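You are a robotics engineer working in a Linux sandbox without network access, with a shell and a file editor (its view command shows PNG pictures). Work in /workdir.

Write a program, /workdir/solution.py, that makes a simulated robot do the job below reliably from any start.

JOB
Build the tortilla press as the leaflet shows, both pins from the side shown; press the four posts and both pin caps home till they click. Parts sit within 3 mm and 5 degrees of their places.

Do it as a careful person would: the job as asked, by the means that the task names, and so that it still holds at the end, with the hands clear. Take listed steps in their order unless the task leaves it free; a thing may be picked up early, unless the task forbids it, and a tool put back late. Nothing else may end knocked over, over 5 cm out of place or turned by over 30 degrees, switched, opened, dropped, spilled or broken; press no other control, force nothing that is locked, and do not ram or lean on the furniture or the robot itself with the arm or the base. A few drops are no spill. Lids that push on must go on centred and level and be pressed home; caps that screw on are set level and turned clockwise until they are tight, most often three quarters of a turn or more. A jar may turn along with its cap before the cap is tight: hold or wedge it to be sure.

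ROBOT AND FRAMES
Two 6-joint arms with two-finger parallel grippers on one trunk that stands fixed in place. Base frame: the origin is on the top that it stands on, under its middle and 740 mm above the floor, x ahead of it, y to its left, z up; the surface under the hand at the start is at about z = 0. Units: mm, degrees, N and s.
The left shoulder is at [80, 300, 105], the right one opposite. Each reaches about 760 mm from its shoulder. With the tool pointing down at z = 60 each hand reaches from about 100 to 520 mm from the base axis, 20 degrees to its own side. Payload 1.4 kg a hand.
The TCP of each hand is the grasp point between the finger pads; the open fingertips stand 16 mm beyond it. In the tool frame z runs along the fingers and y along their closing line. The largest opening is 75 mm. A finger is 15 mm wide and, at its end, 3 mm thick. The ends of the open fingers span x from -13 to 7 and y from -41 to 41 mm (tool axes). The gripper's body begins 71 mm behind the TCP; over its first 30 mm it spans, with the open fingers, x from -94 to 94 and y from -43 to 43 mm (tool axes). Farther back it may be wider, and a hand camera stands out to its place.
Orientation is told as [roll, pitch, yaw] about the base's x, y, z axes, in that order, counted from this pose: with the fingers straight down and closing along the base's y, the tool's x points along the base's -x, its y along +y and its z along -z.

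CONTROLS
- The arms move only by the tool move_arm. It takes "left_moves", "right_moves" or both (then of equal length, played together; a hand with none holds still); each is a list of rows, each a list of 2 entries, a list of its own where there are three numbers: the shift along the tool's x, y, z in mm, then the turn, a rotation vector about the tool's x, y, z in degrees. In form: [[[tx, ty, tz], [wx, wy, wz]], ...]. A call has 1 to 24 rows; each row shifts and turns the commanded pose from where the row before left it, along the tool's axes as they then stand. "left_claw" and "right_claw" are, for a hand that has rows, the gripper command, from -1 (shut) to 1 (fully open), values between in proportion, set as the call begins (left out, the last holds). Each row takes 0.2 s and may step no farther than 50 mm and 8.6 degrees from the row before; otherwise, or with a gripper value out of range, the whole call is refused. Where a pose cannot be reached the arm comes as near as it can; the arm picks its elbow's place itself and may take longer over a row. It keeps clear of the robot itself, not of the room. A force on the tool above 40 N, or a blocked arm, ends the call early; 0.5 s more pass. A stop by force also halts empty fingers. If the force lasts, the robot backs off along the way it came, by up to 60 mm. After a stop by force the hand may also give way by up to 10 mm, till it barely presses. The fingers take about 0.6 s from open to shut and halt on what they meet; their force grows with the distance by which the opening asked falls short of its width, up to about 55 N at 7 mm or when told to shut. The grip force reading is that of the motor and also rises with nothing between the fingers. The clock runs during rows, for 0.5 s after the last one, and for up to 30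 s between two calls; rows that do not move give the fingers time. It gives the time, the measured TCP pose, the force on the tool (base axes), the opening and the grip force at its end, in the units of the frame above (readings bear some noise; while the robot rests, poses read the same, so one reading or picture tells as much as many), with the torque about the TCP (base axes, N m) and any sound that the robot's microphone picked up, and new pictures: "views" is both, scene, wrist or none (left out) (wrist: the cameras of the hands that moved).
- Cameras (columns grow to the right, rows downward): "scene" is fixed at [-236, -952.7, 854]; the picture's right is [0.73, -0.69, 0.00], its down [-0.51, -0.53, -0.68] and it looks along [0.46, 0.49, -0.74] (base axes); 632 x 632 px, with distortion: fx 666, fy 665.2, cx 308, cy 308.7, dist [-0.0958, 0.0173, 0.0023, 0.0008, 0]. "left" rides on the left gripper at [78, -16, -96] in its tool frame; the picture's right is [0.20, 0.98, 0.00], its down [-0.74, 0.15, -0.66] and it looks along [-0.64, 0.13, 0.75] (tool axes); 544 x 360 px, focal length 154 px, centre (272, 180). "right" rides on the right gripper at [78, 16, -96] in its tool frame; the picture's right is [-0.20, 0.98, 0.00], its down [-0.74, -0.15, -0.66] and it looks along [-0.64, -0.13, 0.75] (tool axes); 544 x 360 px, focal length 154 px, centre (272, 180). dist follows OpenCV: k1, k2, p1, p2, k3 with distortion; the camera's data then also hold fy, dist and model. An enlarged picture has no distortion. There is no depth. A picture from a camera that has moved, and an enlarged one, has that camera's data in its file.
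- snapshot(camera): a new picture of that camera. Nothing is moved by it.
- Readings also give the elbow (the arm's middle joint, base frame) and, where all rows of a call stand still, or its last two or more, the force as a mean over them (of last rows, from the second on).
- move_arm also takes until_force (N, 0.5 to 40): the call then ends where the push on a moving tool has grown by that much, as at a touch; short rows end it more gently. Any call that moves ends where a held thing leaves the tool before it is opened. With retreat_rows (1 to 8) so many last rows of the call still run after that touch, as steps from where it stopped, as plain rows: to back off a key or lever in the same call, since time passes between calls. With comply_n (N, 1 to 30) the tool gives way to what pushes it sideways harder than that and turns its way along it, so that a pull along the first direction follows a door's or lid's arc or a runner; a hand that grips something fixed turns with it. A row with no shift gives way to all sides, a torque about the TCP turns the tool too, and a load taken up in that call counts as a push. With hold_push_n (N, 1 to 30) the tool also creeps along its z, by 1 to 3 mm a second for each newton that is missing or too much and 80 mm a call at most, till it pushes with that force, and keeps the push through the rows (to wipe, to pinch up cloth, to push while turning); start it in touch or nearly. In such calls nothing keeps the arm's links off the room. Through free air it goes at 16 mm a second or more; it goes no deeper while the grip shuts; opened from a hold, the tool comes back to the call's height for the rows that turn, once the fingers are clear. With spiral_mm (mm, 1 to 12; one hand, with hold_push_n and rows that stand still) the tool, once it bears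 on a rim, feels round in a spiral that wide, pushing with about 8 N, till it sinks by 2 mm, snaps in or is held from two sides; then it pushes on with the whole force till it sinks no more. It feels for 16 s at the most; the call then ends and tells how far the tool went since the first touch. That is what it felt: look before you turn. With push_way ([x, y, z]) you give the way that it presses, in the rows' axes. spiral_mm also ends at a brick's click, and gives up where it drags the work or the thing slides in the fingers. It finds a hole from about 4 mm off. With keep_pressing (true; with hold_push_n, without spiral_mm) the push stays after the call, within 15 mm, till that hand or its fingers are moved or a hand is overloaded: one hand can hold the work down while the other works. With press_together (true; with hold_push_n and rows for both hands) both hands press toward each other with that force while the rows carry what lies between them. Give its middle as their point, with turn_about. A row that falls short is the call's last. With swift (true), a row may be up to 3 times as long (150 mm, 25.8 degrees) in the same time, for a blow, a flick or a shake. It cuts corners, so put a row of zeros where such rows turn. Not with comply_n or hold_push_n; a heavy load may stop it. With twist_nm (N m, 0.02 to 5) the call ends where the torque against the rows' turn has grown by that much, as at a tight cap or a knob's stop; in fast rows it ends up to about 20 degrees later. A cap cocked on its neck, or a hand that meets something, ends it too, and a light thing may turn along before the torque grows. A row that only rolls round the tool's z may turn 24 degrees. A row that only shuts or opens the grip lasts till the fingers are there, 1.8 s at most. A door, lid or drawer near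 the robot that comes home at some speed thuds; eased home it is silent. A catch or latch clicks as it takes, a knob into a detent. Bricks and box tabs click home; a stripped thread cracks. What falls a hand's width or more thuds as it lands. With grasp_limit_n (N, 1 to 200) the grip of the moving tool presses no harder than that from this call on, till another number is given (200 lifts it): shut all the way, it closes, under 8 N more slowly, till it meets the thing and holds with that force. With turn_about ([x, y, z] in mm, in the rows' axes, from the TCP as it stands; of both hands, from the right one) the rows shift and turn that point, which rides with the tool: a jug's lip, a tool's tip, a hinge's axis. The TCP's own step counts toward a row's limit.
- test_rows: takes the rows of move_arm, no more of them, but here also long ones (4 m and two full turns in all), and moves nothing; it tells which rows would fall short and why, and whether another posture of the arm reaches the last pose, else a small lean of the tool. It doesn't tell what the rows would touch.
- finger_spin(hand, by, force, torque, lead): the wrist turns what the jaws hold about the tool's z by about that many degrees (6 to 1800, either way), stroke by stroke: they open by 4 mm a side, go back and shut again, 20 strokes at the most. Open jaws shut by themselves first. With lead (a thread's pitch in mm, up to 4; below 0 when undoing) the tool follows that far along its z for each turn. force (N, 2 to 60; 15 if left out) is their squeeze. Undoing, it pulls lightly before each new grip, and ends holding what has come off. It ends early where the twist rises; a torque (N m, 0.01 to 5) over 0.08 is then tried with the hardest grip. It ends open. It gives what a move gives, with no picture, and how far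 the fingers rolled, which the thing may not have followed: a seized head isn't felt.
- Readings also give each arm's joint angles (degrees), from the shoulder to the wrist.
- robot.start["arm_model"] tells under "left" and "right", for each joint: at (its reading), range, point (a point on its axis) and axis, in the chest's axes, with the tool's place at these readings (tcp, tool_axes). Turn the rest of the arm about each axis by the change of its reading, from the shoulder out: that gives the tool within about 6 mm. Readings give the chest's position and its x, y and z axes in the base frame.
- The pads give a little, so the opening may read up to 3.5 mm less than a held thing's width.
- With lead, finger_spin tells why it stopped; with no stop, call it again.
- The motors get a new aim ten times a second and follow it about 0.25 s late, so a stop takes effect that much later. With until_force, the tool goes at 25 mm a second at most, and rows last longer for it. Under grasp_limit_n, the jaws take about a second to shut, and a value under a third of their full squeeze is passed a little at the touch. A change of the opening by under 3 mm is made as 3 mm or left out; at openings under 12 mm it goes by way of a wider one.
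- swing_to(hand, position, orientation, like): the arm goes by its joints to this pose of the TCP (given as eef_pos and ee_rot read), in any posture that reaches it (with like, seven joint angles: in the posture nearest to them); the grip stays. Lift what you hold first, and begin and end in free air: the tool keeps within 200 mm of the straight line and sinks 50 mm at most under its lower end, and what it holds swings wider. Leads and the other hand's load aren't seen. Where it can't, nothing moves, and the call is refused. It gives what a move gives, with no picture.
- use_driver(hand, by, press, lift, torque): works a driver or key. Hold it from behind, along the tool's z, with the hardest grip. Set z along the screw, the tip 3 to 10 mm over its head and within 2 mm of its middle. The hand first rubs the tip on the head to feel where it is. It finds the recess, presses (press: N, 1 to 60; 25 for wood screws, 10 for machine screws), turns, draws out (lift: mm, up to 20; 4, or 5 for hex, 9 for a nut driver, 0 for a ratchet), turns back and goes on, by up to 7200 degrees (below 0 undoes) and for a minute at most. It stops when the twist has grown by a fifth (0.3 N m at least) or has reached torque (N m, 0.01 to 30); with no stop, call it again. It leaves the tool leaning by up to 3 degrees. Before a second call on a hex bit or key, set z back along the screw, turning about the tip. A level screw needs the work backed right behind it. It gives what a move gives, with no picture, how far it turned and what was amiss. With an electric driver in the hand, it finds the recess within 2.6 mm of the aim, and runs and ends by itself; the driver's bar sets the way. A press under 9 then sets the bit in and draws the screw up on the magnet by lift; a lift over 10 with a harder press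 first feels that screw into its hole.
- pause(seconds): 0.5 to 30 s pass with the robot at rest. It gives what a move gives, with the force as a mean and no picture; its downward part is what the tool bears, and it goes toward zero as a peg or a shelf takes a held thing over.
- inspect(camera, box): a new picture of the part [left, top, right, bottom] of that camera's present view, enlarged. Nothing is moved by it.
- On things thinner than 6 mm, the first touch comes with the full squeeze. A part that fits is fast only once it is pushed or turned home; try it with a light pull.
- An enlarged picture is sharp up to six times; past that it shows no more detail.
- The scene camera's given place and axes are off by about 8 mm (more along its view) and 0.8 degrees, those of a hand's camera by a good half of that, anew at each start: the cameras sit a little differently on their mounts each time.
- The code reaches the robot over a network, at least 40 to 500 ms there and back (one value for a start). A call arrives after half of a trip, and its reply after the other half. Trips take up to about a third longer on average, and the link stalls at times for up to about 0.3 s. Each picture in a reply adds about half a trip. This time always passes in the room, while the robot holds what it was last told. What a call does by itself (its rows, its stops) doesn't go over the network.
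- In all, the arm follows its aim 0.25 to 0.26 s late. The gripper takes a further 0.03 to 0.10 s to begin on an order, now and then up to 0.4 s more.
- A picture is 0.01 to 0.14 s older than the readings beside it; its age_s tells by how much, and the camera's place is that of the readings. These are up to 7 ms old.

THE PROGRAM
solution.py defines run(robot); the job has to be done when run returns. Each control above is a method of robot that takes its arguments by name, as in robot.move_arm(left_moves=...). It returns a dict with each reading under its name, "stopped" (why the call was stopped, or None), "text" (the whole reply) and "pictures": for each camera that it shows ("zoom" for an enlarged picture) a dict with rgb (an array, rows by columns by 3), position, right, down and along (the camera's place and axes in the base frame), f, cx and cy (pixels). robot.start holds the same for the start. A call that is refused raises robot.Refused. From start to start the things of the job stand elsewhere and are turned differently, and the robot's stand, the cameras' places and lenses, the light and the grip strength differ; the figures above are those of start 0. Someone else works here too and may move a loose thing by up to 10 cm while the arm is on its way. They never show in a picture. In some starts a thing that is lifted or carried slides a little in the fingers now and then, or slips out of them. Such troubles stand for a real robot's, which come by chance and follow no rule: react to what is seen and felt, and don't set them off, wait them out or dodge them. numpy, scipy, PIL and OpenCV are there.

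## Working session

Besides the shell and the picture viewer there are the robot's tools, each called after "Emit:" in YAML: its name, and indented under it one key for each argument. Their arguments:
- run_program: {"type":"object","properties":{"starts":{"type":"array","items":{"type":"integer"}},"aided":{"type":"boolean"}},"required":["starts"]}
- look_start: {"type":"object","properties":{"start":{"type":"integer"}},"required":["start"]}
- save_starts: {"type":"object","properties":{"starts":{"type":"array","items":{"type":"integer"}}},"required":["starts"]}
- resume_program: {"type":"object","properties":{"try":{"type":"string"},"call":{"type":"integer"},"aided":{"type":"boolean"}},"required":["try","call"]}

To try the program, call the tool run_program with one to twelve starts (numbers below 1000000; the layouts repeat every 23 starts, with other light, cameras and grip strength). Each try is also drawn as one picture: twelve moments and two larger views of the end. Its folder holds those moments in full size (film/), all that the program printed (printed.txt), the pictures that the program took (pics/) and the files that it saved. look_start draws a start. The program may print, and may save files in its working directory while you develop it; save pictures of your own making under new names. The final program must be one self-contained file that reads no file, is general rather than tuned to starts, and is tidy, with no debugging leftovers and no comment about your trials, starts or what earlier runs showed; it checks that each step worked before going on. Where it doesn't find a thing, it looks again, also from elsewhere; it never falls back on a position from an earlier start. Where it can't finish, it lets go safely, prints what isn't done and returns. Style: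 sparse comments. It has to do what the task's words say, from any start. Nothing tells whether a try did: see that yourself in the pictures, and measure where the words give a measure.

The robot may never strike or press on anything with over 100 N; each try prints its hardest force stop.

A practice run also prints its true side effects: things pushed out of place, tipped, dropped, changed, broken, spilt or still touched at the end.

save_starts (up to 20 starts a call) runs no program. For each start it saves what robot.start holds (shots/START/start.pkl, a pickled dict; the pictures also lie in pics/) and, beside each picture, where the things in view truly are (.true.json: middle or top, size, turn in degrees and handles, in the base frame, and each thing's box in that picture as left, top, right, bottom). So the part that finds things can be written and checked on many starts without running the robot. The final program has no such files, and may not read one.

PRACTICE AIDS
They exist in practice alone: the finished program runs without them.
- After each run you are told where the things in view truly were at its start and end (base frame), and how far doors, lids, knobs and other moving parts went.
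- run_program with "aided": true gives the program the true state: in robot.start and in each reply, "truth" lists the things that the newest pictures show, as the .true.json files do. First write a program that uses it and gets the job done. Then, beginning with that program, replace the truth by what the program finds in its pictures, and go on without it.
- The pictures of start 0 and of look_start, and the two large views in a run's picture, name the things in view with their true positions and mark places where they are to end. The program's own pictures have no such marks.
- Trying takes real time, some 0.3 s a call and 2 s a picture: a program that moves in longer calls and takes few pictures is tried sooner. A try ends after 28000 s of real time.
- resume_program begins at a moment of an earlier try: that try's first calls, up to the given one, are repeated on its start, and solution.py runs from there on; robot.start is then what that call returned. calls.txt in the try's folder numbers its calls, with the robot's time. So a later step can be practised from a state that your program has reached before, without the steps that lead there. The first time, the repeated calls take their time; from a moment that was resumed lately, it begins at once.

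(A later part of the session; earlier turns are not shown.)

```bash
cd /workdir; sed -n 280,545p src/i_job.py
```

```text
            self.look_at_press(arm)
            log('  roll', part.name, side, self.miss(part, T, edge(side)).round(1), self.miss(part, T, -edge(side)).round(1), arm.force)
            return self.miss(part, T, edge(side))

        slacks = {}
        for side in (-1, 1):
            slacks[side] = arm.chain.slack(arm.joints_for(tool(poised(0, 0))))
        side = max(slacks, key=slacks.get)
        self.cell.travel(arm, tool(shift(*bar.hover) @ bar.seat))
        look(shift(*bar.hover) @ bar.seat)
        ready, dipped = poised(4.5, bar.clear), poised(4.5, -4.5)
        for _ in range(4):
            for _ in range(6):
                for _ in range(3):
                    arm.arrive(tool(ready), base.T[:3, :3] @ (0.4 * bar.hover[0], 0, 10))
                    if (np.abs(self.miss(part, ready, edge(side))) < (1, 1.6, 3)).all():
                        break
                if (np.abs(look(ready)) < (1.3, 2, 3)).all():
                    break
            arm.glide(tool(dipped), 6, touching=True)
            off = look(dipped)
            if off[2] < 5:
                extra = shift(0, -off[1], -max(off[2], 0))
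                arm.trace([tool(extra @ T) for T in (dipped, poised(-4, -4.5), poised(-3.5, -5.5, 0), poised(-1, -14, 0))], 4)
                if look(poised(0, -14, 0))[2] < 7:
                    return
            arm.glide(tool(ready), 6, touching=True)
        raise Trouble(f"the {part.name} does not go between its posts")

    def set_down(self, arm, part, opening):
        base, bar, fix = self.base, BARS[part.name], np.zeros(2)
        scale = (0.3 if bar.x in self.pins else 1, 0.65)
        for _ in range(4):
            for _ in range(4):
                turn = about(bar.x * X, -np.degrees(fix[1] / bar.x / 2) * Z)
                arm.glide(base.T @ shift(fix[0], 0, 0.3) @ bar.seat @ turn @ inv(arm.grip), 3, touching=True)
                if np.abs(self.crookedness(part) * scale).max() < 0.7:
                    break
                fix = np.clip(fix - self.crookedness(part) * 0.8, -5, 5)
            self.check_grip(arm)
            self.look_at_press(arm)
            log('  set', part.name, fix.round(1), self.crookedness(part).round(1), self.miss(part, bar.seat).round(1), arm.force)
            if np.abs(self.crookedness(part) * scale).max() < 1.1:
                break
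        self.let_go(arm, opening, base, None)
        part.doubt = np.array([2, 2, 2, 1, 1, 1.0])
        self.look_at_press(arm, part)

    def lay(self, name):
        """Lays the lid or the lever between its posts, or puts it straight if it lies there already."""
        base, bar, part = self.base, BARS[name], self.bar(name)
        for tries in range(4):
            off = np.abs(self.miss(part, bar.seat, bar.x * X))
            inside = (off < (9, 3, 5)).all() and apart(part.T, base.T @ bar.seat)[1] < 8
            log('  lay', name, off.round(1), self.crookedness(part).round(1))
            if inside and (np.abs(self.crookedness(part)) < np.add((1.6 + (bar.x in self.pins), 2.6), 0.4 * tries)).all():
                part.built = True
                return
            goal = Station([base.T @ bar.seat], [(0, 0, 40), base.T[:3, :3] @ bar.hover], price=lambda arm, tools: (tilt_of(tools) / 30) ** 2)
            step = self.fetch(part, fitting(part.shape, bar_grasps(*bar.hold)), self.table_stations, goal, 0 if inside else 38)
            if not inside:
                self.roll_in(step.arm, part)
            self.set_down(step.arm, part, step.grasp.opening)
        raise Trouble(f"the {name} does not lie straight")

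    def review(self, name):
        """Takes a new look at the lid or the lever, and puts it straight if need be."""
        cell, part = self.cell, self.bar(name)
        for arm in cell.arms:
            cell.park(arm)
        arm = part.built and cell.overlook(self.base.middle(), 290)
        if arm:
            part.doubt = np.array([1.5, 2.5, 0.5, 0.3, 0.3, 1.2])
            self.look_at_press(arm, part)
        self.lay(name)

    def round_stations(self, part):
        out = []
        rest = shift(0, -30) @ about((0, 7.6, -8.9), -4 * X) if part.name == "pin" else np.eye(4)
        levels = {0: [(x, y) for x in (-80, 0, 80) for y in (-140, 140)]}
        if part.name == "cap":
            levels[DECK + PLATE] = [(x, y) for x in (-35, 35) for y in (-50, 50)]
        for z, spots in levels.items():
            poses = self.base.T @ np.array([flat(x, y, yaw, z + 8.9) @ rest for x, y in spots for yaw in range(0, 360, 30)])
            out += [Station(spun(T, SPINS), cost=1.0 * (z > 0), on=self.base) for T in poses[self.vacant(part, poses, 14)]]
        return out

    def axle_station(self, seat, side, way, sight=1.0, alone=False):
        """A pin or cap at its seat, coming from one side; the hand's camera should look along it."""
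        T, out = self.base.T @ seat, side * self.base.T[:3, 1]

        def price(arm, tools):
            ray = tools[..., :3, :] @ arm.mount[:, 3] - (T[:3, 3] - 40 * out)
            askew = np.degrees(np.arccos(ray @ out / np.linalg.norm(ray, axis=-1)))
            corners = tools[..., None, :3, :] @ np.column_stack([Planner.EXTREMES[:, :3], np.ones(4)])[:, :, None]
            beyond = (Planner.EXTREMES[:, 3] - (corners[..., 0] - self.base.T[:3, 3]) @ out).max(-1)
            fits = (arm.sign * out[1] > 0) & ((sight == 0) | (np.abs(tools[..., :3, 1] @ out) < 0.5)) & (alone | (beyond < -2))
            return np.where(fits, sight * (askew / 45) ** 2, np.inf)

        return Station(spun(T, range(-45, 46, 5)), [way * out, way * out + 35 * Z], -12 * out * (not alone), price=price)

    def spin_of(self, step, seat):
        return seat @ pose(rot(Y * rotvec((self.base.T @ seat)[:3, :3].T @ step.target[1][:3, :3])[1]))

    def look_at_pin(self, arm, seat, eye, play):
        cell, base, pin = self.cell, self.base, arm.held
        self.check_grip(arm)
        focus = np.vstack([pin.corners(), apply(base.T @ seat, (0, 8, 0))])
        witness = cell.witness(eye, base, focus, 70) or eye and cell.witness(None, base, focus, 80)
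        cell.observe(arm, [base], focus, 60, witness, play)
        if witness:
            arm.first_grip = arm.grip
        log('  pin', self.miss(pin, seat).round(1), self.miss(pin, seat, 84 * Y).round(1), arm.force, base.T[:2, 3])

    def aim_pin(self, arm, seat):
        """Puts the tip before the hole. The hand's own camera cannot see the pin's slope, so the other hand watches."""
        cell, base, pin = self.cell, self.base, arm.held
        play = Cell.IN_HAND * (1, 1, 1, 1, 0.45, 1)

        def at(out, up=0):
            return base.T @ shift(0, -out, up) @ seat @ inv(arm.grip)

        cell.travel(arm, at(92, 35))
        self.check_grip(arm)
        shaft = np.vstack([apply(T, np.outer(range(40, 76, 5), Y)) for T in (pin.T, at(85) @ arm.grip)])
        ways = [unit(base.T[:3, :3] @ (x, y, -0.55)) for x in (-1, 1) for y in (-0.9, 0, 0.9)]
        eye = cell.overlook(shaft.mean(0), 330, ways, [cell.other(arm)], (shaft, pin))
        self.look_at_pin(arm, seat, eye, play)
        arm.glide(at(92))
        for tries in range(10):
            arm.arrive(at(81), -12 * base.T[:3, 1])
            self.look_at_pin(arm, seat, eye, play)
            if all(np.hypot(*self.miss(pin, seat, y * Y)[::2]) < most + 0.15 * tries for y, most in ((84, 1.2), (0, 1.8))):
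                break
        return eye

    def slide_pin(self, arm, seat, eye, goal):
        """Moves the pin along the line it is on, wiggling where it sticks, till it stands so far out; true if it does."""
        base, pin, axes = self.base, arm.held, self.base.T[:3, :3].T
        out, stalls = -self.miss(pin, seat)[1], 0
        length, start, read = out - goal, arm.aim, arm.read
        end = start @ inv(arm.aim_for(arm.hand.T)) @ arm.aim_for(shift(*length * axes[1]) @ arm.hand.T)
        while (out - goal) * np.sign(length) > 4 and stalls < 5:
            gone = (arm.read - read)[:3, 3] @ axes[1] / length
            stride = min(abs(out - goal) + 1.5, 10 if stalls else 17)
            if stalls:
                arm.send(arm.steps([between(start, end, gone - 2 / abs(length))], 5), touching=True)
                arm.wiggle(between(start, end, gone + stride / abs(length)), (0.7 + 0.8 * stalls) * axes[::2])
            else:
                arm.send(arm.steps([between(start, end, gone + stride / abs(length))], 5), touching=True)
            base.doubt = np.array([2, 4, 0.2, 0.15, 0.15, 1.5])
            self.look_at_pin(arm, seat, eye, np.zeros(6))
            before, out = out, -self.miss(pin, seat)[1]
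            stalls = 0 if (before - out) * np.sign(length) > 0.45 * stride else stalls + 1
        return stalls < 5

    def fit_pin(self, name):
        """Puts a pin most of the way through; the rest is done together with its cap."""
        if self.failed:
            self.review(name)
        base, pin, x = self.base, self.find("pin"), BARS[name].x
        seat = shift(x, -POST_Y - 15.6, BARS[name].z)

        def inside():
            return all(np.hypot(*self.miss(pin, seat, y * Y)[::2]) < 12 for y in (0, 84)) and self.miss(pin, seat)[1] > -66

        started = inside()
        step = self.fetch(pin, pin_grasps(), self.round_stations, self.axle_station(shift(0, -16) @ seat, -1, 70, alone=True), 0 if started else 38)
        arm, seat = step.arm, self.spin_of(step, seat)
        eye = None if started else self.aim_pin(arm, seat)
        try:
            if not self.slide_pin(arm, seat, eye, 16):
                self.slide_pin(arm, seat, eye, 90)
                raise Trouble("the pin does not go through")
        finally:
            if inside():
                pin.T = base.T @ shift(0, self.miss(pin, seat)[1]) @ seat
                self.let_go(arm, step.grasp.opening, base, None)
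            elif self.holds(arm):
                arm.glide(shift(*-15 * base.T[:3, 1]) @ arm.hand.T, 5, touching=True)
        pin.built, self.pins[x] = True, pin

    def fit_cap(self, name):
        cell, base, cap, x, z = self.cell, self.base, self.find("cap"), BARS[name].x, BARS[name].z
        pin = self.pins[x]
        seat, home = shift(x, POST_Y + 18, z), shift(x, -POST_Y - 15.6, z)
        backing = Planner(cell, pin, head_pushes(), [self.axle_station(home, -1, 30, 0)] * 2).solve()[0]
        backer, g, home = backing.arm, backing.grasp, self.spin_of(backing, home)
        goal = self.axle_station(seat, 1, 25)
        goal.helper, goal.opening = [backer.joints_for(base.T @ home @ g.T)], 25
        step = self.fetch(cap, cap_grasps(), self.round_stations, goal)
        arm, seat = step.arm, self.spin_of(step, seat)

        def at(out, up=0):
            return base.T @ shift(0, out, up) @ seat @ inv(arm.grip)

        def look():
            self.check_grip(arm)
            focus = np.vstack([cap.corners(), apply(base.T @ seat, (0, -10, 0))])
            cell.observe(arm, [base], focus, 70, cell.witness(None, base, focus, 80))
            log('  cap', self.miss(cap, seat, -9 * Y).round(1), arm.force, backer.force, base.T[:2, 3])

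        def backing_at(out, up=0):
            return base.T @ shift(0, -out, up) @ home @ g.T

        cell.travel(arm, at(28, 35))
        look()
        arm.glide(at(28))
        behind = 9 - self.miss(pin, home)[1]
        cell.travel(backer, backing_at(behind, 30), 0)
        for up in (0, None):
            cell.observe(backer, [base], pin.corners(), 70, cell.witness(None, base, pin.corners(), 80))
            if up is not None:
                backer.settle(backing_at(behind, up), 8, 2)
        backer.glide(backing_at(0), 4, touching=True)
        pin.T = base.T @ home
        try:
            for _ in range(4):
                for _ in range(10):
                    arm.arrive(at(16), 12 * base.T[:3, 1])
                    look()
                    if np.hypot(*self.miss(cap, seat, -9 * Y)[::2]) < 1.6:
                        break
                arm.glide(at(5), 3, touching=True)
                way = base.T[:3, 1]
                if cell.press({arm: (at(0), apply(base.T @ seat, 0 * Y), -way), backer: (backing_at(0), apply(base.T @ home, (0, -8, -2.5)), way)}):
                    break
                base.doubt = np.array([3, 4, 0.2, 0.15, 0.15, 1.5])
                arm.glide(at(20), 5, touching=True)
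            else:
                raise Trouble("the cap does not click")
        except Trouble:
            arm.glide(at(28), 8, touching=True)
            backer.glide(backing_at(12), 8, touching=True)
            raise
        self.let_go(arm, goal.opening, base, None)
        cap.built = True
        backer.trace([backing_at(10), backing_at(14, 35)], 12)

    def steps(self):
        """The leaflet's steps in their order."""
        out = [("finding the parts", self.prepare, ())]
        out += [(f"the {label} {name}", self.fit_post, (name, side)) for name in POSTS for label, side in (("left", 1), ("right", -1))]
        for name in BARS:
            out += [(f"the {name}", self.lay, (name,)), (f"the {name}'s pin", self.fit_pin, (name,)),
                    (f"the {name}'s cap", self.fit_cap, (name,)), (f"the check of the {name}", self.review, (name,))]
        return out

    def attempt(self, action, arguments=(), recovering=True):
        self.failed, patience, trouble = [], 12, None
        while patience > 0:
            try:
                if trouble and recovering:
                    self.recover(trouble)
                action(*arguments)
                self.aimed = None
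                return True
            except Exception as error:
                print(f"Trouble: {error}.")
                trouble, patience = error, patience - (6 if isinstance(error, Missing) else 1)
        return False
```

```bash
cd /workdir; cat src/g_find.py
```

```text
POSTS = {"short post": (24, 60, HINGE_X), "tall post": (32, 84, FULCRUM_X)}
Bar = namedtuple("Bar", "seat x z hold hover clear pitch")
BARS = {"lid": Bar(shift(0, 0, DECK), HINGE_X, 57, (4.5, 32, (-10, 0, 10)), (18, 0, 70), 26, 0),
        "lever": Bar(shift(0, 0, DECK + 42), FULCRUM_X, 81, (15, 14, (-12, 0, 12)), (0, 0, 52), 9, 4)}
SMALL = (*POSTS, "pin", "cap")
PARTS = ("base", "lid", "lever", *SMALL)
HALF_TURN = pose(rot(180 * Z))
UPRIGHT = (np.eye(3),)
ON_ANY_FACE = (rot(90 * X), rot(90 * Y), np.eye(3), rot(180 * X))

# A spot is a dark place that tells a part's ends apart: its point, two lighter points beside it, and its normal.
Kind = namedtuple("Kind", "shape count colour fill enough rests flip spots contrast", defaults=(0.75, 0.8, UPRIGHT, None, (), 0.2))


def holes(x, y, z):
    return [np.array([(x, side * y, z), (x + 7.2, side * y, z), (x - 7.2, side * y, z), side * Y]) for side in (-1, 1)]


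def post_kind(name, colour):
    width, height, _ = POSTS[name]
    return Kind(post_shape(width, height), 2, colour, rests=ON_ANY_FACE, flip=about(height / 2 * Z, 180 * Y), spots=holes(0, 8, height - 15))


KINDS = {
    "base": Kind(base_shape(), 1, "wood", flip=HALF_TURN),
    "lid": Kind(lid_shape(), 1, "wood", flip=HALF_TURN),
    "board": Kind(board_shape(), 1, "wood", flip=HALF_TURN, contrast=0.65,
                  spots=[np.array([(x, y, z), (-27, 10, 8), (24, 5, 8), Z]) for x, y, z in CAP_PLACES]),
    "rack": Kind(rack_shape(), 1, "wood"),
    "crate": Kind(crate_shape(), 1, "wood"),
    "leaflet": Kind(leaflet_shape(), 1, "paper", 0.5),
    "lever": Kind(lever_shape(), 1, "red", enough=0.74, flip=about(10.5 * X, 180 * Z),
                  spots=[np.array([(125, 0, 27), (80, 0, 24), (65, 0, 24), Z])] + holes(FULCRUM_X, 15, 12)),
    "tall post": post_kind("tall post", "red"),
    "jar": Kind(jar_shape(), 2, "red", 0.3, 0.5),
    "short post": post_kind("short post", "brown"),
    "pin": Kind(pin_shape(), 2, "brass", 0.5, 0.66, (rot(-4 * X),)),
    "cap": Kind(cap_shape(), 2, "black", rests=(np.eye(3), rot(90 * X), rot(-90 * X)), flip=HALF_TURN, spots=holes(0, 9, 0)[:1]),
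}
Sighting = namedtuple("Sighting", "score seen oriented flat thing")


def core_of(name):
    """Points that show a thing's own colour from every side."""
    if name == "jar":
        return 18 * Z + 18 * spokes(Z, 10)
    if name == "leaflet":
        return np.array([(-99 + 155 * s, y, 265 * s) for s in (0.05, 0.33, 0.62, 0.9) for y in (-190, -95, 0, 95, 190)])
    solid = KINDS[name].shape.solids[0]
    return np.vstack([solid.centre, solid.centre + 0.62 * (solid.corners[::len(solid.corners) // 8] - solid.centre)])


def floors(things, P):
    """The height of the top that a small part would lie on at each point."""
    out = np.zeros(len(P))
    for thing in things:
        if KINDS[thing.name].colour == "wood":
            solid = thing.shape.solids[0]
            top = apply(thing.T, solid.corners)[:, 2].max()
            within = solid.distance(apply(inv(thing.T), P * (1, 1, 0) + (top - 4) * Z)) < 0
            out[within] = np.maximum(out[within], round(top, 1))
    return out


class Finder:
    """Finds things in one view by their colour and their edges."""

    def __init__(self, cell, view):
        self.cell, self.view, self.depth_doubt = cell, view, 4.0
        self.tones = np.log(cv2.GaussianBlur(view.rgb.astype(np.float32), (0, 0), 1.0) + 12)
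        r, g, b = np.moveaxis(self.tones, 2, 0)
        hues = np.dstack([r - g, g - b, g])
        uv = view.project(table_grid(10))
        table = self.at(hues, uv[view.inside(uv) & ~self.at(self.cover(0), uv)])
        table = table[(np.abs(table[:, :2] - 0.04) < 0.14).all(1) & (table[:, 2] > 4)]
        red, yellow, light = np.moveaxis(hues - (np.median(table, 0) if len(table) > 30 else (0.04, 0.05, 5)), 2, 0)
        grey = (np.abs(red) < 0.15) & (np.abs(yellow) < 0.12)
        self.colours = {
            "wood": (yellow > 0.11) & (yellow < 0.7) & (red < 0.75 * yellow + 0.1),
            "red": (red > 0.25) & (red > 0.9 * yellow),
            "brown": (red > 0.11) & (red < 0.55) & (red > yellow) & (light < 0),
            "brass": (yellow > 0.42) & (red < 0.65 * yellow),
            "black": grey & (light < -0.5),
            "grey": grey,
            "paper": (red < 0.2) & (yellow < 0.25) & (light > -0.45),
        }

    def at(self, image, uv):
        uv = np.clip(np.rint(uv), 0, self.view.size - 1).astype(int)
        return image[uv[..., 1], uv[..., 0]]

    def cover(self, level):
        """The pixels that are taken by the robot and by known things that rise above a level."""
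        view, mask = self.view, np.zeros(self.view.size[::-1], np.uint8)
        for thing, _ in view.screens:
            for solid in thing.shape.solids:
                P = apply(thing.T, solid.corners)
                C = apply(inv(view.T), P)
                if P[:, 2].max() > level + 3 and (C[:, 2] > 15).sum() > 2:
                    hull = cv2.convexHull(np.int32(view.pixels(C[C[:, 2] > 15]).clip(-9000, 9000)))
                    cv2.fillConvexPoly(mask, hull, 1)
        return mask > 0

    def guesses(self, name, shape, keep=7):
        """The likeliest poses from a search over all places, turns and ways to rest."""
        kind, view, core = KINDS[name], self.view, core_of(name)
        size = np.ptp(shape.corners(), axis=0).max()
        step, found = np.clip(size / 24, 2.5, 10), []
        yaws = {"jar": [0], "leaflet": range(-27, 28, 3)}.get(name, np.arange(0, 360, np.clip(900 / size, 4, 15)))
        grid = table_grid(step)
        grid = grid[view.inside(view.project(grid), -view.f * size / 600) & (apply(inv(view.T), grid)[:, 2] > 60)]
        grid[:, 2] = floors(self.cell.things, grid) if name in SMALL else 0
        for level in np.unique(grid[:, 2]):
            # 1: the right colour, 0: hidden, -1: another colour
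            cover, own = self.cover(level), self.colours[kind.colour]
            cover[[0, -1]] = cover[:, [0, -1]] = True
            fitting = np.where(cover, 0, np.where(own, 1, -1)).astype(np.int8)
            ground = cover | ~own & (self.colours["grey"] | self.colours["wood"] & (level > 0))
            for R in kind.rests:
                rest = pose(R, -(R @ core.mean(0)) * (1, 1, 0) - (shape.corners() @ R[2]).min() * Z)
                halo = spokes(Z, 12) * (np.ptp(apply(rest, shape.corners()), axis=0) * 0.7 + 14)
                P = grid[grid[:, 2] == level]
                if size < 100:
                    P = P[self.at(fitting, view.project(P + apply(rest, core.mean(0)))) > 0]
                for yaw in yaws:
                    T = flat(0, 0, yaw) @ rest
                    votes = self.at(fitting, view.project(P[:, None] + apply(T, core)))
                    places = P[((votes > 0).mean(1) > 0.29) & ((votes < 0).mean(1) <= 1 - kind.fill)]
                    if size < 100:
                        places = places[self.at(ground, view.project(places[:, None] + apply(flat(0, 0, yaw), halo))).mean(1) > 0.6]
                    found += self.rate(shape, T, places, step)
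        out, k = [], np.ptp(shape.corners(), axis=0).argmax()

        def alike(T, U):
            cos = T[:3, k] @ U[:3, k]
            return np.linalg.norm(apply(T - U, core.mean(0))) < size / 3 and (abs(cos) if name in SMALL else cos) > 0.9

        for _, T in sorted(found, key=lambda f: -f[0]):
            if len(out) < keep and not any(alike(T, U) for U in out):
                out.append(T)
        return out

    def rate(self, shape, T, places, step):
        view, out = self.view, []
        tiles = np.floor(places[:, :2] / (0.3 * view.T[2, 3] + 60)) @ (1, 100)
        for tile in np.unique(tiles):
            poses = np.tile(T, ((tiles == tile).sum(), 1, 1))
            poses[:, :3, 3] += places[tiles == tile]
            middle = poses[len(poses) // 2]
            edges = shape.outline(apply(inv(middle), view.T[:3, 3]))
            scale = view.f / np.linalg.norm(middle[:3, 3] - view.T[:3, 3])
            score = view.agreement([a[::1 + len(a) // 70] for a in edges], poses, max(2.0, 0.6 * step * scale))
            out += [(score[k], poses[k]) for k in np.argsort(-score)[:4]]
        return out

    def judge(self, thing):
        """How well the picture bears a thing out, what share of it can be seen, and how dark its spots are."""
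        view, kind = self.view, KINDS[thing.name]
        samples = view.samples(thing, 3.0)
        whole = len(view.samples(thing, 3.0, True)[0])
        if len(samples[0]) < 12:
            return 0.0, 0.0, 0.0
        share = edge_rows(view, thing, samples, 0.9)[2] @ samples[2] / samples[2].sum()
        core = apply(thing.T, core_of(thing.name))
        fill = self.at(self.colours[kind.colour], view.project(core))[view.shows(core, thing)]
        darks = []
        for spot in kind.spots:
            P, normal = apply(thing.T, spot[:3]), thing.T[:3, :3] @ spot[3]
            if view.shows(P, thing).all() and normal @ unit(view.T[:3, 3] - P[0]) > 0.3:
                tones = self.at(self.tones[..., 0], view.project(P))
                darks.append(np.clip((tones[1:].min() - tones[0] - kind.contrast) / 0.2, -1, 1))
        dark = np.mean(darks or [0])
        return share * min(1, 0.3 + fill.sum() / max(len(fill), 1) / kind.fill) + 0.1 * dark, len(samples[0]) / whole, dark

    def refine(self, thing, slack, lean=0.0):
        size, ray = np.ptp(thing.corners(), axis=0).max(), unit(thing.middle() - self.view.T[:3, 3])
        tilt = lean + 0.06 * self.depth_doubt + 0.3
        root = np.diag([slack, slack, 0.3 + lean * size / 200, tilt, tilt, min(8, 120 * slack / size)])
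        root[:3, 2] += self.depth_doubt * ray
        spread = (shift(*thing.middle()), root)
        tie = Tie(None, thing, *spread)
        thing.T = search([self.view], thing, [spread], 1800 if lean else 480)
        fit([(self.view, thing)], [thing], [tie], 3 + size / 100)
        return self.judge(thing)

    def denies(self, thing):
        """Whether the place of a known thing is in plain sight and the thing is not there."""
        T = thing.T
        score, seen, _ = self.refine(thing, 3)
        thing.T = T
        return seen > 0.7 and score < KINDS[thing.name].enough - 0.3

    def sight(self, name, shape, T, lean=0.0, before=None):
        """Refines a guess, and the same one turned end for end unless a pose before tells; with lean it need not lie flat."""
        kind = KINDS[name]
        thing = Part(name, shape, T @ kind.flip if before is not None and T[:3, 0] @ before[:3, 0] < 0 else T)
        slack = np.clip(np.ptp(shape.corners(), axis=0).max() / 30, 2, 7) * (1 + lean / 10)
        first = (*self.refine(thing, slack, lean), thing)
        if kind.flip is None or before is not None or first[0] < 0.4:
            return Sighting(*first[:2], True, not lean, thing)
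        twin = Part(name, shape, thing.T @ kind.flip)
        worse, (score, seen, dark, thing) = sorted([first, (*self.refine(twin, 1.5), twin)], key=lambda r: r[0])
        told = not kind.spots or dark > -0.1 and dark - worse[2] > 0.7 and (dark > 0 or name == "cap")
        return Sighting(score, seen, told and score - worse[0] > 0.06, not lean, thing)

    def sightings(self, part, shape):
        name, enough = part.name, KINDS[part.name].enough
        holders = self.cell.named("base" if name in BARS else "board")
        places = [shift(*p) for p in {"pin": PIN_PLACES, "cap": CAP_PLACES}.get(name, ())]
        before = part.T if name in ("base", "board") else None
        out = [self.sight(name, shape, T, 0, before) for T in self.guesses(name, shape)] if holders or not places else []
        if name in PARTS[1:]:
            doubtful = sorted([s for s in out if 0.4 < s.score < enough and s.seen > 0.6], key=lambda s: -s.score)
            fallen = [] if part.T is None else [shift(0, 0, -depth) @ part.T for depth in {0, self.cell.drop(part)}]
            for T in [s.thing.T for s in doubtful[:2]] + fallen:
                s = self.sight(name, shape, T, 9)
                if -7 < s.thing.corners()[:, 2].min() < 75:
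                    out.append(s._replace(score=s.score - 0.04))
        if before is not None:
            s = self.sight(name, shape, before, 0, before)
            out.append(s._replace(score=s.score + (0.25 if name == "base" else 0.05)))
        for holder in holders:
            for place in [BARS[name].seat] if name in BARS and part.T is not None else places:
                thing = Part(name, shape, holder.T @ place, holder)
                score, seen, _ = self.refine(thing, 2.5 if name in BARS else 0.8)
                out.append(Sighting(score + (0.1 if name in BARS else 0.27), seen, True, False, thing))
        return sorted(out, key=lambda s: -s.score)


class Survey:
    """Looks for missing things, first with the scene camera, then with the hands' cameras where it has not seen."""
    STEP = 20

    def __init__(self, cell):
        self.cell, self.grid = cell, table_grid(self.STEP)
        self.missing = [Part(name, kind.shape) for name, kind in KINDS.items() for _ in range(kind.count)]
        self.unseen, self.hints, self.spent = np.ones(len(self.grid)), [], {}
        self.riders, self.trained, self.aligned, self.mislaid = [], [], False, set()

    def forget(self, thing):
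        if thing in self.cell.things:
            self.cell.things.remove(thing)
            (self.riders if thing.built else self.missing).append(thing)
            self.mislaid.add(thing.name)
            for other in [t for t in self.cell.things if t.parent is thing]:
                self.forget(other)

    def whole(self, part):
        """A missing part's shape with all that is built onto it."""
        shape = part.shape
        for rider in self.riders:
            shape = shape.joined(rider.shape, inv(part.T) @ rider.T) if rider.parent is part else shape
        return shape

    def clashes(self, thing):
        """Whether it would take up room that something else has."""
        solid = thing.shape.solids[0]
        inner = apply(thing.T, np.vstack([solid.centre, solid.centre + 0.6 * (solid.corners - solid.centre)]))
        inner[:, 2] += max(0, -thing.corners()[:, 2].min())
        return self.cell.gaps(inner, np.zeros(len(inner))).min() < -1.5

    def reach(self, P):
        return np.min([np.linalg.norm(P - arm.chain.foot, axis=-1) for arm in self.cell.arms], 0)

    def take(self, finder, part, found, lies_flat):
        cell, view = self.cell, finder.view
        self.missing.remove(part)
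        if part.T is None:
            part.T = found.T
        cell.things += [t for t in self.riders if t.parent is part]
        self.riders = [t for t in self.riders if t.parent is not part]
        cell.carry(part, found.T)
        level = floors(cell.things, part.middle()[None])[0] if part.name in SMALL else 0
        below = [t for t in cell.things if level and floors([t], part.middle()[None])[0] == level]
        part.parent, part.floor = found.parent or next(iter(below), None), level if lies_flat else None
        part.doubt = np.array([5, 5, 0.3, 0.5, 0.5, 2.5] if lies_flat else [1.5, 1.5, 0.3, 0.3, 0.3, 0.8] if found.parent else [5, 5, 4, 3, 3, 3])
        part.level()
        cell.things.append(part)
        view.screens.append((part, 0.7))
        if part.name == "base":
            cell.keep_in_sight(apply(part.T, [(x, y, 50) for x in range(-130, 131, 20) for y in range(-100, 101, 25)]))
        if view.carrier is cell.scene and not self.aligned and KINDS[part.name].colour == "wood":
            self.align(view)
            finder.depth_doubt = max(4.0, finder.depth_doubt / 2)

    def align(self, view):
        """Corrects the scene camera's height and tilt, so that what it has found lies flat on the table."""
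        things, scene = self.cell.things, self.cell.scene
        ties = [Tie(None, t, shift(*t.middle()), (30, 30, 0.1, 0.03, 0.03, 5)) for t in things]
        ties.append(Tie(None, Thing(T=camera_pose(self.cell.picture("scene"))), scene.T, (7, 7, 12, 0.7, 0.7, 0.7)))
        ties[-1].b = scene
        for width in (14.0, 3.0):
            fit([(view, t) for t in things], things + [scene], ties, width)

    def examine(self, view, names=KINDS, doubting=False):
        finder, cell = Finder(self.cell, view), self.cell
        if view.carrier is cell.scene and not self.aligned:
            finder.depth_doubt = 20.0
        for thing in [t for t in cell.things if doubting and not t.built and t.name != "base"]:
            if thing in cell.things and finder.denies(thing):
                log('  gone', thing.name, thing.middle().round())
                self.forget(thing)
        view.screens = cell.screens(next((arm for arm in cell.arms if arm.hand is view.carrier), None))
        # The wooden things are much alike, so the best sightings among them are taken first.
        for name, extra in [(n, 0.1) for n in names if KINDS[n].colour == "wood"] + [(n, 0) for n in names]:
            wanted = [t for t in self.missing if t.name == name]
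            for s in finder.sightings(wanted[-1], self.whole(wanted[-1])) if wanted else ():
                if wanted and s.seen > 0.15 and s.score > KINDS[name].enough - 0.15 and not self.clashes(s.thing):
                    log('  sight', name, '%.2f %.2f %d' % s[:3], s.thing.middle().round())
                    if s.score > KINDS[name].enough + extra and s.seen > (0.65 if name == "leaflet" else 0.5) and s.oriented:
                        self.take(finder, wanted.pop(), s.thing, s.flat)
                    elif self.reach(s.thing.middle()) < 680:
                        self.hints.append((s.score * min(1, 0.5 + s.seen) + 0.3 * (name == "leaflet"), s.thing))
        self.aligned = self.aligned or bool(cell.things)
        P = self.grid + np.outer(floors(cell.things, self.grid) + 10, Z)
        sharp = view.f / np.linalg.norm(P - view.T[:3, 3], axis=1) > 0.7
        self.unseen[sharp & view.shows(P)] *= 0.1

    def look_from(self, arm, target):
        cell = self.cell
        plain = cell.view(arm, cell.picture(arm.side))
        anchors = [t for t in cell.things if KINDS[t.name].colour == "wood" and not t.built]
        shown = [len(plain.samples(t)[0]) for t in anchors]
        if max(shown, default=0) > 25:
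            anchor = anchors[int(np.argmax(shown))]
            try:
                cell.observe(arm, [anchor], anchor.corners())
            except Lost:
                self.forget(anchor)
        self.examine(cell.mosaic(arm, target + 185 * spokes(Z, 12), 1.4))
        if not cell.named("leaflet"):
            self.examine(cell.view(arm, cell.robot.snapshot(camera=arm.side)["pictures"][arm.side]), ["leaflet"])

    def next_target(self, needed, thorough):
        """Where to look next, from how far and in which directions; None if there is no need to."""
        cell, names = self.cell, [t.name for t in self.missing]
        urgent = [t for t in self.missing if t.name in needed]
        if not urgent and not (thorough and self.missing):
            return None
        self.hints = sorted([(w, t) for w, t in self.hints if t.name in names and (t in urgent or not self.clashes(t))], key=lambda h: h[0])
        while self.hints and self.hints[-1][0] > 0.6:
            thing = self.hints[-1][1]
            self.hints = [(w, t) for w, t in self.hints if np.linalg.norm(t.middle() - thing.middle()) > 60]
            visits = self.spent[tuple(thing.middle() // 70)] = self.spent.get(tuple(thing.middle() // 70), 0) + 1
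            if visits <= 2 and thing.name == "leaflet":
                return thing.middle(), 420, [unit(thing.T[:3, 0] - 0.8 * Z)]
            if visits <= 2:
                side = thing.T[:3, 1] * (1, 1, 0) * (-1) ** visits
                return thing.middle(), 230 if thing.name == "cap" else 330, [unit(side * (thing.name in SMALL) - Z)]
        places = [t.middle() for t in urgent if t.T is not None] or [t.middle() for t in cell.things if t.name in PARTS] or [(300, 0, 0)]
        near = np.linalg.norm(self.grid[:, None] - places, axis=2).min(1)
        interest = self.unseen * (np.exp(-(near / 170) ** 2) + 0.15 * bool(urgent)) * (self.reach(self.grid) < 620) * (self.grid[:, 0] > 0)
        interest = cv2.GaussianBlur(interest.reshape(len(np.unique(self.grid[:, 1])), -1), (0, 0), 70 / self.STEP).ravel()
        return (self.grid[interest.argmax()], 340, [-Z]) if urgent or interest.max() > 0.25 else None

    def run(self, needed=(), thorough=False):
        """Looks for what is needed and for what has been mislaid; if thorough, for all that may stand in the way."""
        cell, grid = self.cell, table_grid(60)
        self.unseen, self.spent, self.hints = np.ones(len(self.grid)), {}, []
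        self.examine(cell.mosaic(None, np.vstack([grid, grid + 270 * Z]), 1.5), doubting=True)
        needed = {*needed, *self.mislaid}
        self.hints += [(0.62, t) for t in self.missing if t.name in needed and t.T is not None]
        for _ in range(14):
            fresh = [arm for arm in cell.arms if arm not in self.trained and cell.named("base")][:1]
            choice = (cell.named("base")[0].middle(), 330, [-Z]) if fresh else self.next_target(needed | self.mislaid, thorough)
            if choice is None:
                break
            self.trained += fresh
            arm = cell.overlook(*choice, fresh)
            log('survey', [t.name for t in self.missing], choice[0].round(), arm and arm.side)
            if arm:
                self.look_from(arm, choice[0])
                cell.park(arm)
            self.unseen[np.linalg.norm(self.grid - choice[0], axis=1) < 90] *= 0.3
        self.mislaid.clear()
```

```bash
cd /workdir; ls runs | tail -20; cat dev/lg.sh; cat dev/sm.py; cat dev/b.sh; cat dev/full.py; ls dev
```

```text
027_start47
027_start52
027_start55
027_start58
027_start60
027_start67
027_start68
028_start67
029_start60
029_start67
029_start71
029_start72
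029_start73
029_start74
029_start76
029_start77
029_start79
029_start80
029_start82
029_start84
#!/bin/sh
# lg.sh RUN [from] [to]: the log without plain moves
awk -v a=${2:-0} -v b=${3:-99999} '{n=substr($1,2)+0} n>=a&&n<=b' $(ls -d /workdir/runs/$1* | tail -1)/log.txt | grep -v -E "^\[[0-9]+\]    mv .*gap [0-9.]+ +(\{'(left|right)_claw': [-0-9.]+\})? *$" | sed 's/array//g; s/  */ /g' | cut -c1-${4:-190}
import re,sys,glob
# per run: calls per stage, press forces, troubles
for f in sorted(glob.glob('/workdir/runs/'+sys.argv[1]+'*/log.txt')):
    L=open(f).read().split('\n'); out=[]; last=None; p=None; low=1
    for l in L:
        m=re.match(r'\[(\d+)\]\s+(\S+)\s*(.*)',l)
        if not m: continue
        n,k,rest=int(m[1]),m[2],m[3]
        if k in('checkpoint','END'):
            if last and n>last[0]: out.append(f"{last[1].replace('fit_','')[:4]}:{n-last[0]}"+(f'@{p}' if p else ''))
            last=(n,rest); p=None
        if k=='press': p=rest.split()[0]
        if k=='TROUBLE': out.append('!!')
        if k=='mv' and 'left the tool' in rest: out.append('slip')
        if k=='mv' and 'thud' in rest: out.append('thud')
        if k=='mv' and 'force' in rest: out.append('STOP')
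        if k=='mv' and 'out of reach' in rest and out[-1:]!=['refused']: out.append('refused')
    print(f.split('start')[1].split('/')[0],*out)
#!/bin/sh
cd /workdir; cat src/*.py dev/hooks.py dev/$1.py > solution.py; python3 -m py_compile solution.py; rm -rf __pycache__
_run = run
def run(robot):
    _wrap(); _points('fit_post', 'lay', 'review', 'fit_pin', 'fit_cap')
    try: _run(Spy(robot))
    except Exception: traceback.print_exc(file=sys.stdout); traceback.print_exc(file=LOG)
    log('END', f"{time.time() - STATE['t0']:.0f}s", f'cpu {time.process_time():.0f}s', 'MB', __import__('resource').getrusage(0).ru_maxrss // 1024)
all0.jpg
all1.jpg
b.sh
c.py
cal1.py
cal2.py
cal3.py
cal_-10.pkl
col.py
data.py
dims.py
f1.py
f2.py
f3.py
f4.py
f4.sh
f5.py
f6.py
f7.py
f8.py
f9.py
fake.py
fk.sh
full.py
hooks.py
lay2.py
leaf.jpg
lg.sh
m1.py
m2.py
m3.py
m4.py
m5.py
o.jpg
off.py
ov.py
p1.py
p2.py
p3.py
p4.py
p5.py
p6.py
pk.py
pl.py
probe_base.py
ps.py
q1.py
q2.py
q3.py
q4.py
r24.py
r24b.py
r45.py
r45b.py
rp.py
rv.py
s1.py
s2.py
sm.py
src_029
sub.py
t1.pkl
t1.py
t2.py
t3.py
t4.py
t5.pkl
t5.py
t6.py
t7.py
tm.py
z11.jpg
z20.jpg
```

```bash
cd /workdir; cat src/d_vision.py; cat dev/fk.sh; cat dev/fake.py
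```

```text
class Thing:
    def __init__(self, name="", shape=None, T=None):
        self.name, self.shape, self.T, self.covariance = name, shape, T, None


class View:
    """A picture, taken by a camera that sits at mount on its carrier."""
    BINS, GAMMA = 12, 1.8
    TONES = np.float32([[0.33, 1.4, 0], [0.34, -1.4, 1.4], [0.33, 0, -1.4]])

    def __init__(self, picture, carrier, mount, screens=()):
        self.rgb, self.f = picture["rgb"], picture["f"]
        self.centre = np.array([picture["cx"], picture["cy"]]) - 0.5
        self.size = np.array(self.rgb.shape[1::-1])
        self.carrier, self.mount, self.screens = carrier, mount, list(screens)
        light = cv2.GaussianBlur((self.rgb.astype(np.float32) + 25) ** self.GAMMA, (0, 0), 0.8)
        self.slopes = [cv2.Scharr(light, cv2.CV_32F, *d, scale=1 / 32 / self.GAMMA) for d in ((1, 0), (0, 1))]
        self.light = light
        self.grain = max(0.006, 2.2 * float(np.median(np.linalg.norm(self.slopes[0][::3, ::3] / light[::3, ::3] @ self.TONES, axis=2))))
        self.distances = None

    @property
    def T(self):
        return self.carrier.T @ self.mount

    def pixels(self, C):
        return self.f * C[..., :2] / np.maximum(C[..., 2:], 1.0) + self.centre

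    def project(self, P):
        return self.pixels(apply(inv(self.T), P))

    def inside(self, uv, border=2):
        return ((uv >= border) & (uv <= self.size - 1 - border)).all(-1)

    def hidden(self, P, screens):
        out, eye = np.zeros(len(P), bool), self.T[:3, 3]
        for thing, margin in screens:
            back = inv(thing.T)
            e, Q = apply(back, eye), apply(back, P)
            rays = (Q - e) / np.linalg.norm(Q - e, axis=1, keepdims=True)
            for solid in thing.shape.solids:
                c = solid.centre - e
                near = ~out & (c @ c - np.maximum(rays @ c, 0) ** 2 < (solid.radius + 2 * abs(margin)) ** 2)
                if near.any() and solid.distance(e) > margin + 12:
                    out[near] = solid.hides(e, Q[near], margin)
        return out

    def shows(self, P, but=None):
        return self.inside(self.project(P)) & ~self.hidden(P, [(t, m) for t, m in self.screens if t is not but])

    def samples(self, thing, spacing=4.0, in_full=False):
        """Points, directions and weights of the thing's edges that show, or would if nothing cut them off."""
        rel = inv(self.T) @ thing.T
        P, D, W = thing.shape.outline(inv(rel)[:3, 3])
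        C = apply(rel, P)
        uv = self.pixels(C)
        step = np.linalg.norm(self.pixels(apply(rel, P + Shape.STEP * D)) - uv, axis=1)
        step = np.where((self.inside(uv, 3) | in_full) & (C[:, 2] > 20), step, 0)
        keep = np.flatnonzero(np.diff(np.cumsum(step) // spacing, prepend=0))
        screens = [(t, m) for t, m in self.screens if t is not thing and not in_full] + [(thing, -0.1)]
        keep = keep[~self.hidden(apply(thing.T, P[keep]), screens)]
        return P[keep], D[keep], W[keep]

    def edge_distances(self):
        """For each direction, how many half pixels every pixel is from an edge that runs that way."""
        if self.distances is None:
            gx, gy = (cv2.transform(g / self.light, self.TONES.T) for g in self.slopes)
            xx, yy, xy = (np.einsum("ijk,ijk->ij", a, b) for a, b in ((gx, gx), (gy, gy), (gx, gy)))
            del gx, gy
            size = np.sqrt(np.hypot(xx - yy, 2 * xy)) * 20 / self.grain
            angle = 0.5 * np.arctan2(cv2.blur(2 * xy, (3, 3)), cv2.blur(xx - yy, (3, 3)))
            edge = cv2.Canny(np.int16(size * np.cos(angle)), np.int16(size * np.sin(angle)), 35, 70, L2gradient=True) > 0
            turn = angle[edge] * self.BINS / np.pi + self.BINS / 2
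            self.distances = np.ones((self.BINS, *edge.shape), np.uint8)
            for k, plane in enumerate(self.distances):
                plane[edge] = np.abs((turn - k + self.BINS / 2) % self.BINS - self.BINS / 2) > 1.15
                plane[:] = np.minimum(2 * cv2.distanceTransform(plane, cv2.DIST_L2, 3) + 0.5, 255)
        return self.distances

    def agreement(self, samples, poses, tolerance):
        """How well the sampled edges meet the picture's, for each of many poses."""
        P, D, W = samples
        rel = np.float32(inv(self.T) @ poses)
        turn = rel[:, :3, :3].transpose(0, 2, 1)
        C = np.float32(P) @ turn + rel[:, None, :3, 3]
        uv = self.pixels(C)
        d = self.pixels(C + np.float32(D) @ turn) - uv
        k = np.rint(np.arctan2(d[..., 1], d[..., 0]) * self.BINS / np.pi).astype(int) % self.BINS
        at = np.clip(np.rint(uv), 0, self.size - 1).astype(int)
        gap = self.edge_distances()[k, at[..., 1], at[..., 0]] / np.float32(2 * tolerance)
        return np.where(self.inside(uv), 1 / (1 + gap ** 2), 0.25) @ W / max(W.sum(), 1e-9)

    def crossings(self, uv, normal, reach):
        """Offsets and strengths of the edges met along each normal."""
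        s = np.arange(-reach - 1, reach + 2, dtype=np.float32)
        tangent = normal[:, ::-1] * (-1, 1)
        lines = [np.float32(uv[:, None] + s[:, None] * normal[:, None] + k * tangent[:, None]) for k in (-1.5, 0, 1.5)]
        gx, gy, light = (sum(cv2.remap(m, at, None, cv2.INTER_LINEAR, None, cv2.BORDER_REPLICATE) for at in lines) for m in (*self.slopes, self.light))
        across, along = (gx * d[:, :1, None] + gy * d[:, 1:, None] for d in np.float32([normal, tangent]))
        g, contrast, skew = (np.linalg.norm(v @ self.TONES, axis=2) for v in (across, across / light, along / light))
        a, b, c = g[:, :-2], g[:, 1:-1], g[:, 2:]
        clean = np.maximum(contrast - 1.5 * skew - 0.3 * self.grain, 0)[:, 1:-1] * ((b > a) & (b >= c))
        offset = s[1:-1] + np.clip((c - a) / np.maximum(4 * b - 2 * a - 2 * c, 1e-9), -0.5, 0.5)
        return offset, clean ** 2 / (clean ** 2 + 0.035 * clean + self.grain ** 2)


def nudges(V):
    T = np.tile(np.eye(4), (len(V), 1, 1))
    T[:, :3, :3], T[:, :3, 3] = Rotation.from_rotvec(V[:, 3:], degrees=True).as_matrix(), V[:, :3]
    return T


def nudge(v):
    return pose(rot(v[3:]), v[:3])


def twist(T):
    return np.concatenate([T[:3, 3], rotvec(T[:3, :3])])


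def adjoint(T):
    A = np.zeros((6, 6))
    A[:3, :3] = A[3:, 3:] = T[:3, :3]
    A[:3, 3:] = np.radians(np.cross(T[:3, 3], T[:3, :3].T).T)
    return A


def search(views, thing, spreads, count=1500):
    """The best pose of the thing within the spreads, each a frame and six deviations in it."""
    sights = [(view, [a[::1 + len(a) // 110] for a in view.samples(thing)]) for view in views]
    sights = [(view, samples) for view, samples in sights if len(samples[0]) >= 8]
    if not sights:
        return thing.T
    rng = np.random.default_rng(0)

    def poses(U):
        T = thing.T
        for i, (F, sigma) in enumerate(spreads):
            T = F @ nudges(U[:, 6 * i:6 * i + 6] @ root_of(sigma).T) @ inv(F) @ T
        return T

    U = rng.normal(size=(2 * count, 6 * len(spreads)))
    scatters = [np.median([np.linalg.norm(view.project(apply(T, P)) - view.project(apply(thing.T, P)), axis=1) for T in poses(U[:20])])
                for view, (P, _, _) in sights]
    U *= rng.uniform(0.2, 1.4, (len(U), 1))
    for scale in (0.4, 0.25, 0.14, 0.08, 0.04):
        scores = [view.agreement(samples, poses(U), max(1.5, 0.5 * scale * scatter)) for (view, samples), scatter in zip(sights, scatters)]
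        score = np.average(scores, 0, [min(len(samples[0]), 50) for _, samples in sights]) - 0.004 * (U ** 2).sum(1)
        best = U[np.argsort(-score)[:30]]
        U = np.vstack([best, np.repeat(best, count // 30, 0) + scale * rng.normal(size=(count // 30 * 30, U.shape[1]))])
    return poses(best[:1])[0]


def root_of(sigma):
    return np.diag(np.asarray(sigma, float)) if np.ndim(sigma) == 1 else sigma


class Tie:
    """Holds b where it now is on a (None: in the room), within six deviations in the frame F."""

    def __init__(self, a, b, F, sigma):
        self.a, self.b, self.stiffness = a or Thing(T=np.eye(4)), b, np.linalg.inv(root_of(sigma))
        self.on_a, self.on_b = inv(self.a.T) @ F, inv(b.T) @ F

    def strain(self):
        return self.stiffness @ twist(inv(self.a.T @ self.on_a) @ self.b.T @ self.on_b)

    def rows(self):
        a, b = (self.stiffness @ adjoint(inv(F)) for F in (self.on_a, self.on_b))
        return -self.strain(), [(self.a, -a), (self.b, b)]


def edge_rows(view, thing, samples, width):
    P, D, W = samples
    rel = inv(view.T) @ thing.T
    C = apply(rel, P)
    depth = np.maximum(C[:, 2], 10)
    uv = view.pixels(C)
    d = view.pixels(apply(rel, P + 0.1 * D)) - uv
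    normal = d[:, ::-1] * (1, -1) / np.maximum(np.linalg.norm(d, axis=1, keepdims=True), 1e-9)
    width = np.hypot(width, 0.18 * view.f / depth)
    offset, strength = view.crossings(uv, normal, int(2.5 * np.median(width)) + 1)
    like = strength * np.exp(-0.5 * (offset / width[:, None]) ** 2)
    pick = like.argmax(1)[:, None]
    miss, like = np.take_along_axis(offset, pick, 1)[:, 0], like.max(1)
    trust = like / (like + 0.08)
    G = np.column_stack([normal, -(normal * C[:, :2]).sum(1) / depth]) * (view.f / depth)[:, None] @ rel[:3, :3]
    scale = np.sqrt(W * trust * (0.3 + like)) / (2 * width)
    J = np.hstack([G, np.radians(np.cross(P, G))]) * scale[:, None]
    r = miss * scale
    # Outlines may all look a little too wide or too narrow, which must not be taken for distance.
    swell = 0.2 * view.f / depth * scale * np.sign(((uv - uv.mean(0)) * normal).sum(1))
    damp = (1 - (1 + swell @ swell) ** -0.5) / (swell @ swell + 1e-9)
    r, J = r - damp * swell * (swell @ r), J - damp * np.outer(swell, swell @ J)
    return r, [(thing, J), (view.carrier, -J @ adjoint(inv(thing.T) @ view.carrier.T))], trust * 1.08, miss


def fit(sights, free, ties, width=6.0):
    """Moves the free things till their edges meet the pictures'; gives for each sight the share of its samples met, and their count."""
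    index = {id(t): 6 * i for i, t in enumerate(free)}
    widths = np.geomspace(width, 0.8, max(2, int(np.log2(width / 0.8) * 1.3) + 1))
    for stage, w in enumerate(widths):
        if stage % 2 == 0 or w == widths[-1]:
            samples = [view.samples(thing) for view, thing in sights]
        for _ in range(3):
            blocks, quality = [tie.rows() for tie in ties], []
            for (view, thing), s in zip(sights, samples):
                quality.append((0.0, 0))
                if len(s[0]) >= 4:
                    r, terms, trust, _ = edge_rows(view, thing, s, w)
                    blocks.append((r, terms))
                    quality[-1] = (float(trust @ s[2] / s[2].sum()), len(trust))
            H, g = 1e-4 * np.eye(6 * len(free)), np.zeros(6 * len(free))
            for r, terms in blocks:
                J = np.zeros((len(r), len(g)))
                for t, part in terms:
                    if id(t) in index:
                        J[:, index[id(t)]:index[id(t)] + 6] += part
                H += J.T @ J
                g += J.T @ r
            for t, v in zip(free, np.linalg.solve(H, g).reshape(-1, 6)):
                t.T = t.T @ nudge(v)
    covariance = np.linalg.inv(H)
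    for i, t in enumerate(free):
        t.covariance = covariance[6 * i:6 * i + 6, 6 * i:6 * i + 6]
    return quality


def camera_pose(picture):
    axes = np.column_stack([picture["right"], picture["down"], picture["along"]])
    return pose(Rotation.from_matrix(axes).as_matrix(), picture["position"])
#!/bin/sh
cd /workdir; (python3 dev/${F:-fake}.py 0 1 2 3 4 5 6 7 8 9 10 > /tmp/a.txt 2>&1 & python3 dev/${F:-fake}.py 11 12 13 14 15 16 17 18 19 20 21 22 > /tmp/b.txt 2>&1; wait); cat /tmp/a.txt /tmp/b.txt | sed 's/no hand can bring the [a-z ]* to its place@fetch,solve2,solve/NOPLAN/g'
exec(open('/workdir/dev/off.py').read())
def truth(s):
    T=[];seen=set()
    for c in ['scene','left','right']:
        for t in json.load(open(f'/workdir/shots/{s}/pics/000_{c}.true.json'))['things']:
            k=(t['name'],tuple(t['centre']))
            if k not in seen: seen.add(k); T.append(t)
    N={t['name']:t for t in T}
    if 'tortilla press leaflet' not in N: T.append(dict(name='tortilla press leaflet',centre=[602,N['press base']['centre'][1]-30,0],yaw=-90))
    if 'pin board' not in N:
        p=max([t for t in T if t['name']=='hinge pin'],key=lambda t:t['centre'][0]); T.append(dict(name='pin board',centre=[p['centre'][0]-.5,p['centre'][1]+4,0],yaw=p['yaw']-90))
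    return T
class Fake:
    Refused=Exception
    def __init__(s,n):
        s.start=pickle.load(open(f'/workdir/shots/{n}/start.pkl','rb')); s.r=dict(s.start); s.r.update(text='heard: snap',stopped=None); s.n=0
        s.T={h:pose(Rotation.from_euler('xyz',s.r[h+'_ee_rot'],degrees=True).as_matrix()@DOWN,s.r[h+'_eef_pos']) for h in ('left','right')}
    def test_rows(s,**k):
        assert all(len(v)<=24 for v in k.values())
        return dict(text='every row is in reach')
    def move_arm(s,**k):
        s.n+=1
        for h in s.T:
            for t,w in k.get(h+'_moves',[]):
                assert np.linalg.norm(t)<=50 and np.linalg.norm(w)<=8.6,(t,w)
                s.T[h]=s.T[h]@pose(rot(w),t)
            if h+'_claw' in k: s.r[h+'_finger_gap']=max(37.5*(k[h+'_claw']+1),17.5*bool(s.cell.arms[h=='right'].held or 20<s.r[h+'_finger_gap']<50))
            s.r[h+'_eef_pos']=s.T[h][:3,3].tolist(); s.r[h+'_ee_rot']=Rotation.from_matrix(s.T[h][:3,:3]@DOWN).as_euler('xyz',degrees=True).tolist()
        return dict(s.r)
def world(s):
    cell=Cell(Fake(s)); cell.robot.cell=cell; from_truth(cell,truth(s)); return cell
Cell.observe=lambda *a,**k: None
Cell.witness=lambda *a,**k: None
Builder.check_grip=lambda *a: None
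solve=Planner.solve; PLANS=[]
def solve2(self):
    r=solve(self); PLANS.append((self.total,r)); return r
Planner.solve=solve2
def short(s):
    a,b=s.source[1]@s.grasp.T,s.target[1]@s.grasp.T
    return f"{s.arm.side[0]}{tilt_of(a)*np.sign(a[2,0]+1e-6):.0f}>{tilt_of(b)*np.sign(b[2,0]+1e-6):.0f}"
Builder.holds=staticmethod(lambda arm: True)
if __name__=='__main__':
  for s in map(int,sys.argv[1:]):
    cell=world(s); b=Builder(cell); b.base=cell.named('base')[0]; b.survey.run=lambda *a,**k: None; out=[]; t0=time.time(); S={}
    cell.keep_in_sight(apply(b.base.T, [(x, y, 50) for x in range(-130, 131, 20) for y in range(-100, 101, 25)]))
    def ideal(name,seat):
        for t in cell.arms: t.held=None
        p=b.find(name); p.T=b.base.T@seat; p.built=True; p.parent=b.base; p.floor=None
        if name=='pin': b.pins[seat[0,3]]=p
    for n,(w,h,x) in POSTS.items():
        for side,p in zip((1,-1),cell.named(n)): cell.things.remove(p); b.base.shape=b.base.shape.joined(p.shape,shift(x,side*POST_Y,12))
    for name,bar in BARS.items():
      for n,f,i in [(name,b.lay,bar.seat),('pin',b.fit_pin,shift(bar.x,-55,bar.z)),('cap',b.fit_cap,shift(bar.x,41.7,bar.z)),('rev',b.review,None)]:
        PLANS.clear(); e=''
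        try: f(name)
        except Missing: e='(unseen)'; b.pins.setdefault(bar.x,Part('pin',KINDS['pin'].shape,b.base.T@shift(bar.x,-55,bar.z),b.base))
        except IndexError: e='(unseen)'
        except Trouble as x:
            e='!!'+str(x)+'@'+','.join(str(fr.name) for fr in traceback.extract_tb(x.__traceback__)[-3:])
            if i is not None: ideal(n,i)
        B=PLANS.pop(0) if n=='cap' and PLANS else None
        if n!='rev' or e: out.append(n+' '+(f'{PLANS[0][0]:.0f} '+','.join(map(short,PLANS[0][1])) if PLANS else '')+(' b'+short(B[1][0]).split('>')[0] if n=='cap' and not e else '')+e)
    print(s,b.base.T[:2,3].round(),[int(q[0]) for q in cell.rests.values()],f'{time.time()-t0:.0f}s',' | '.join(out),flush=True)
```

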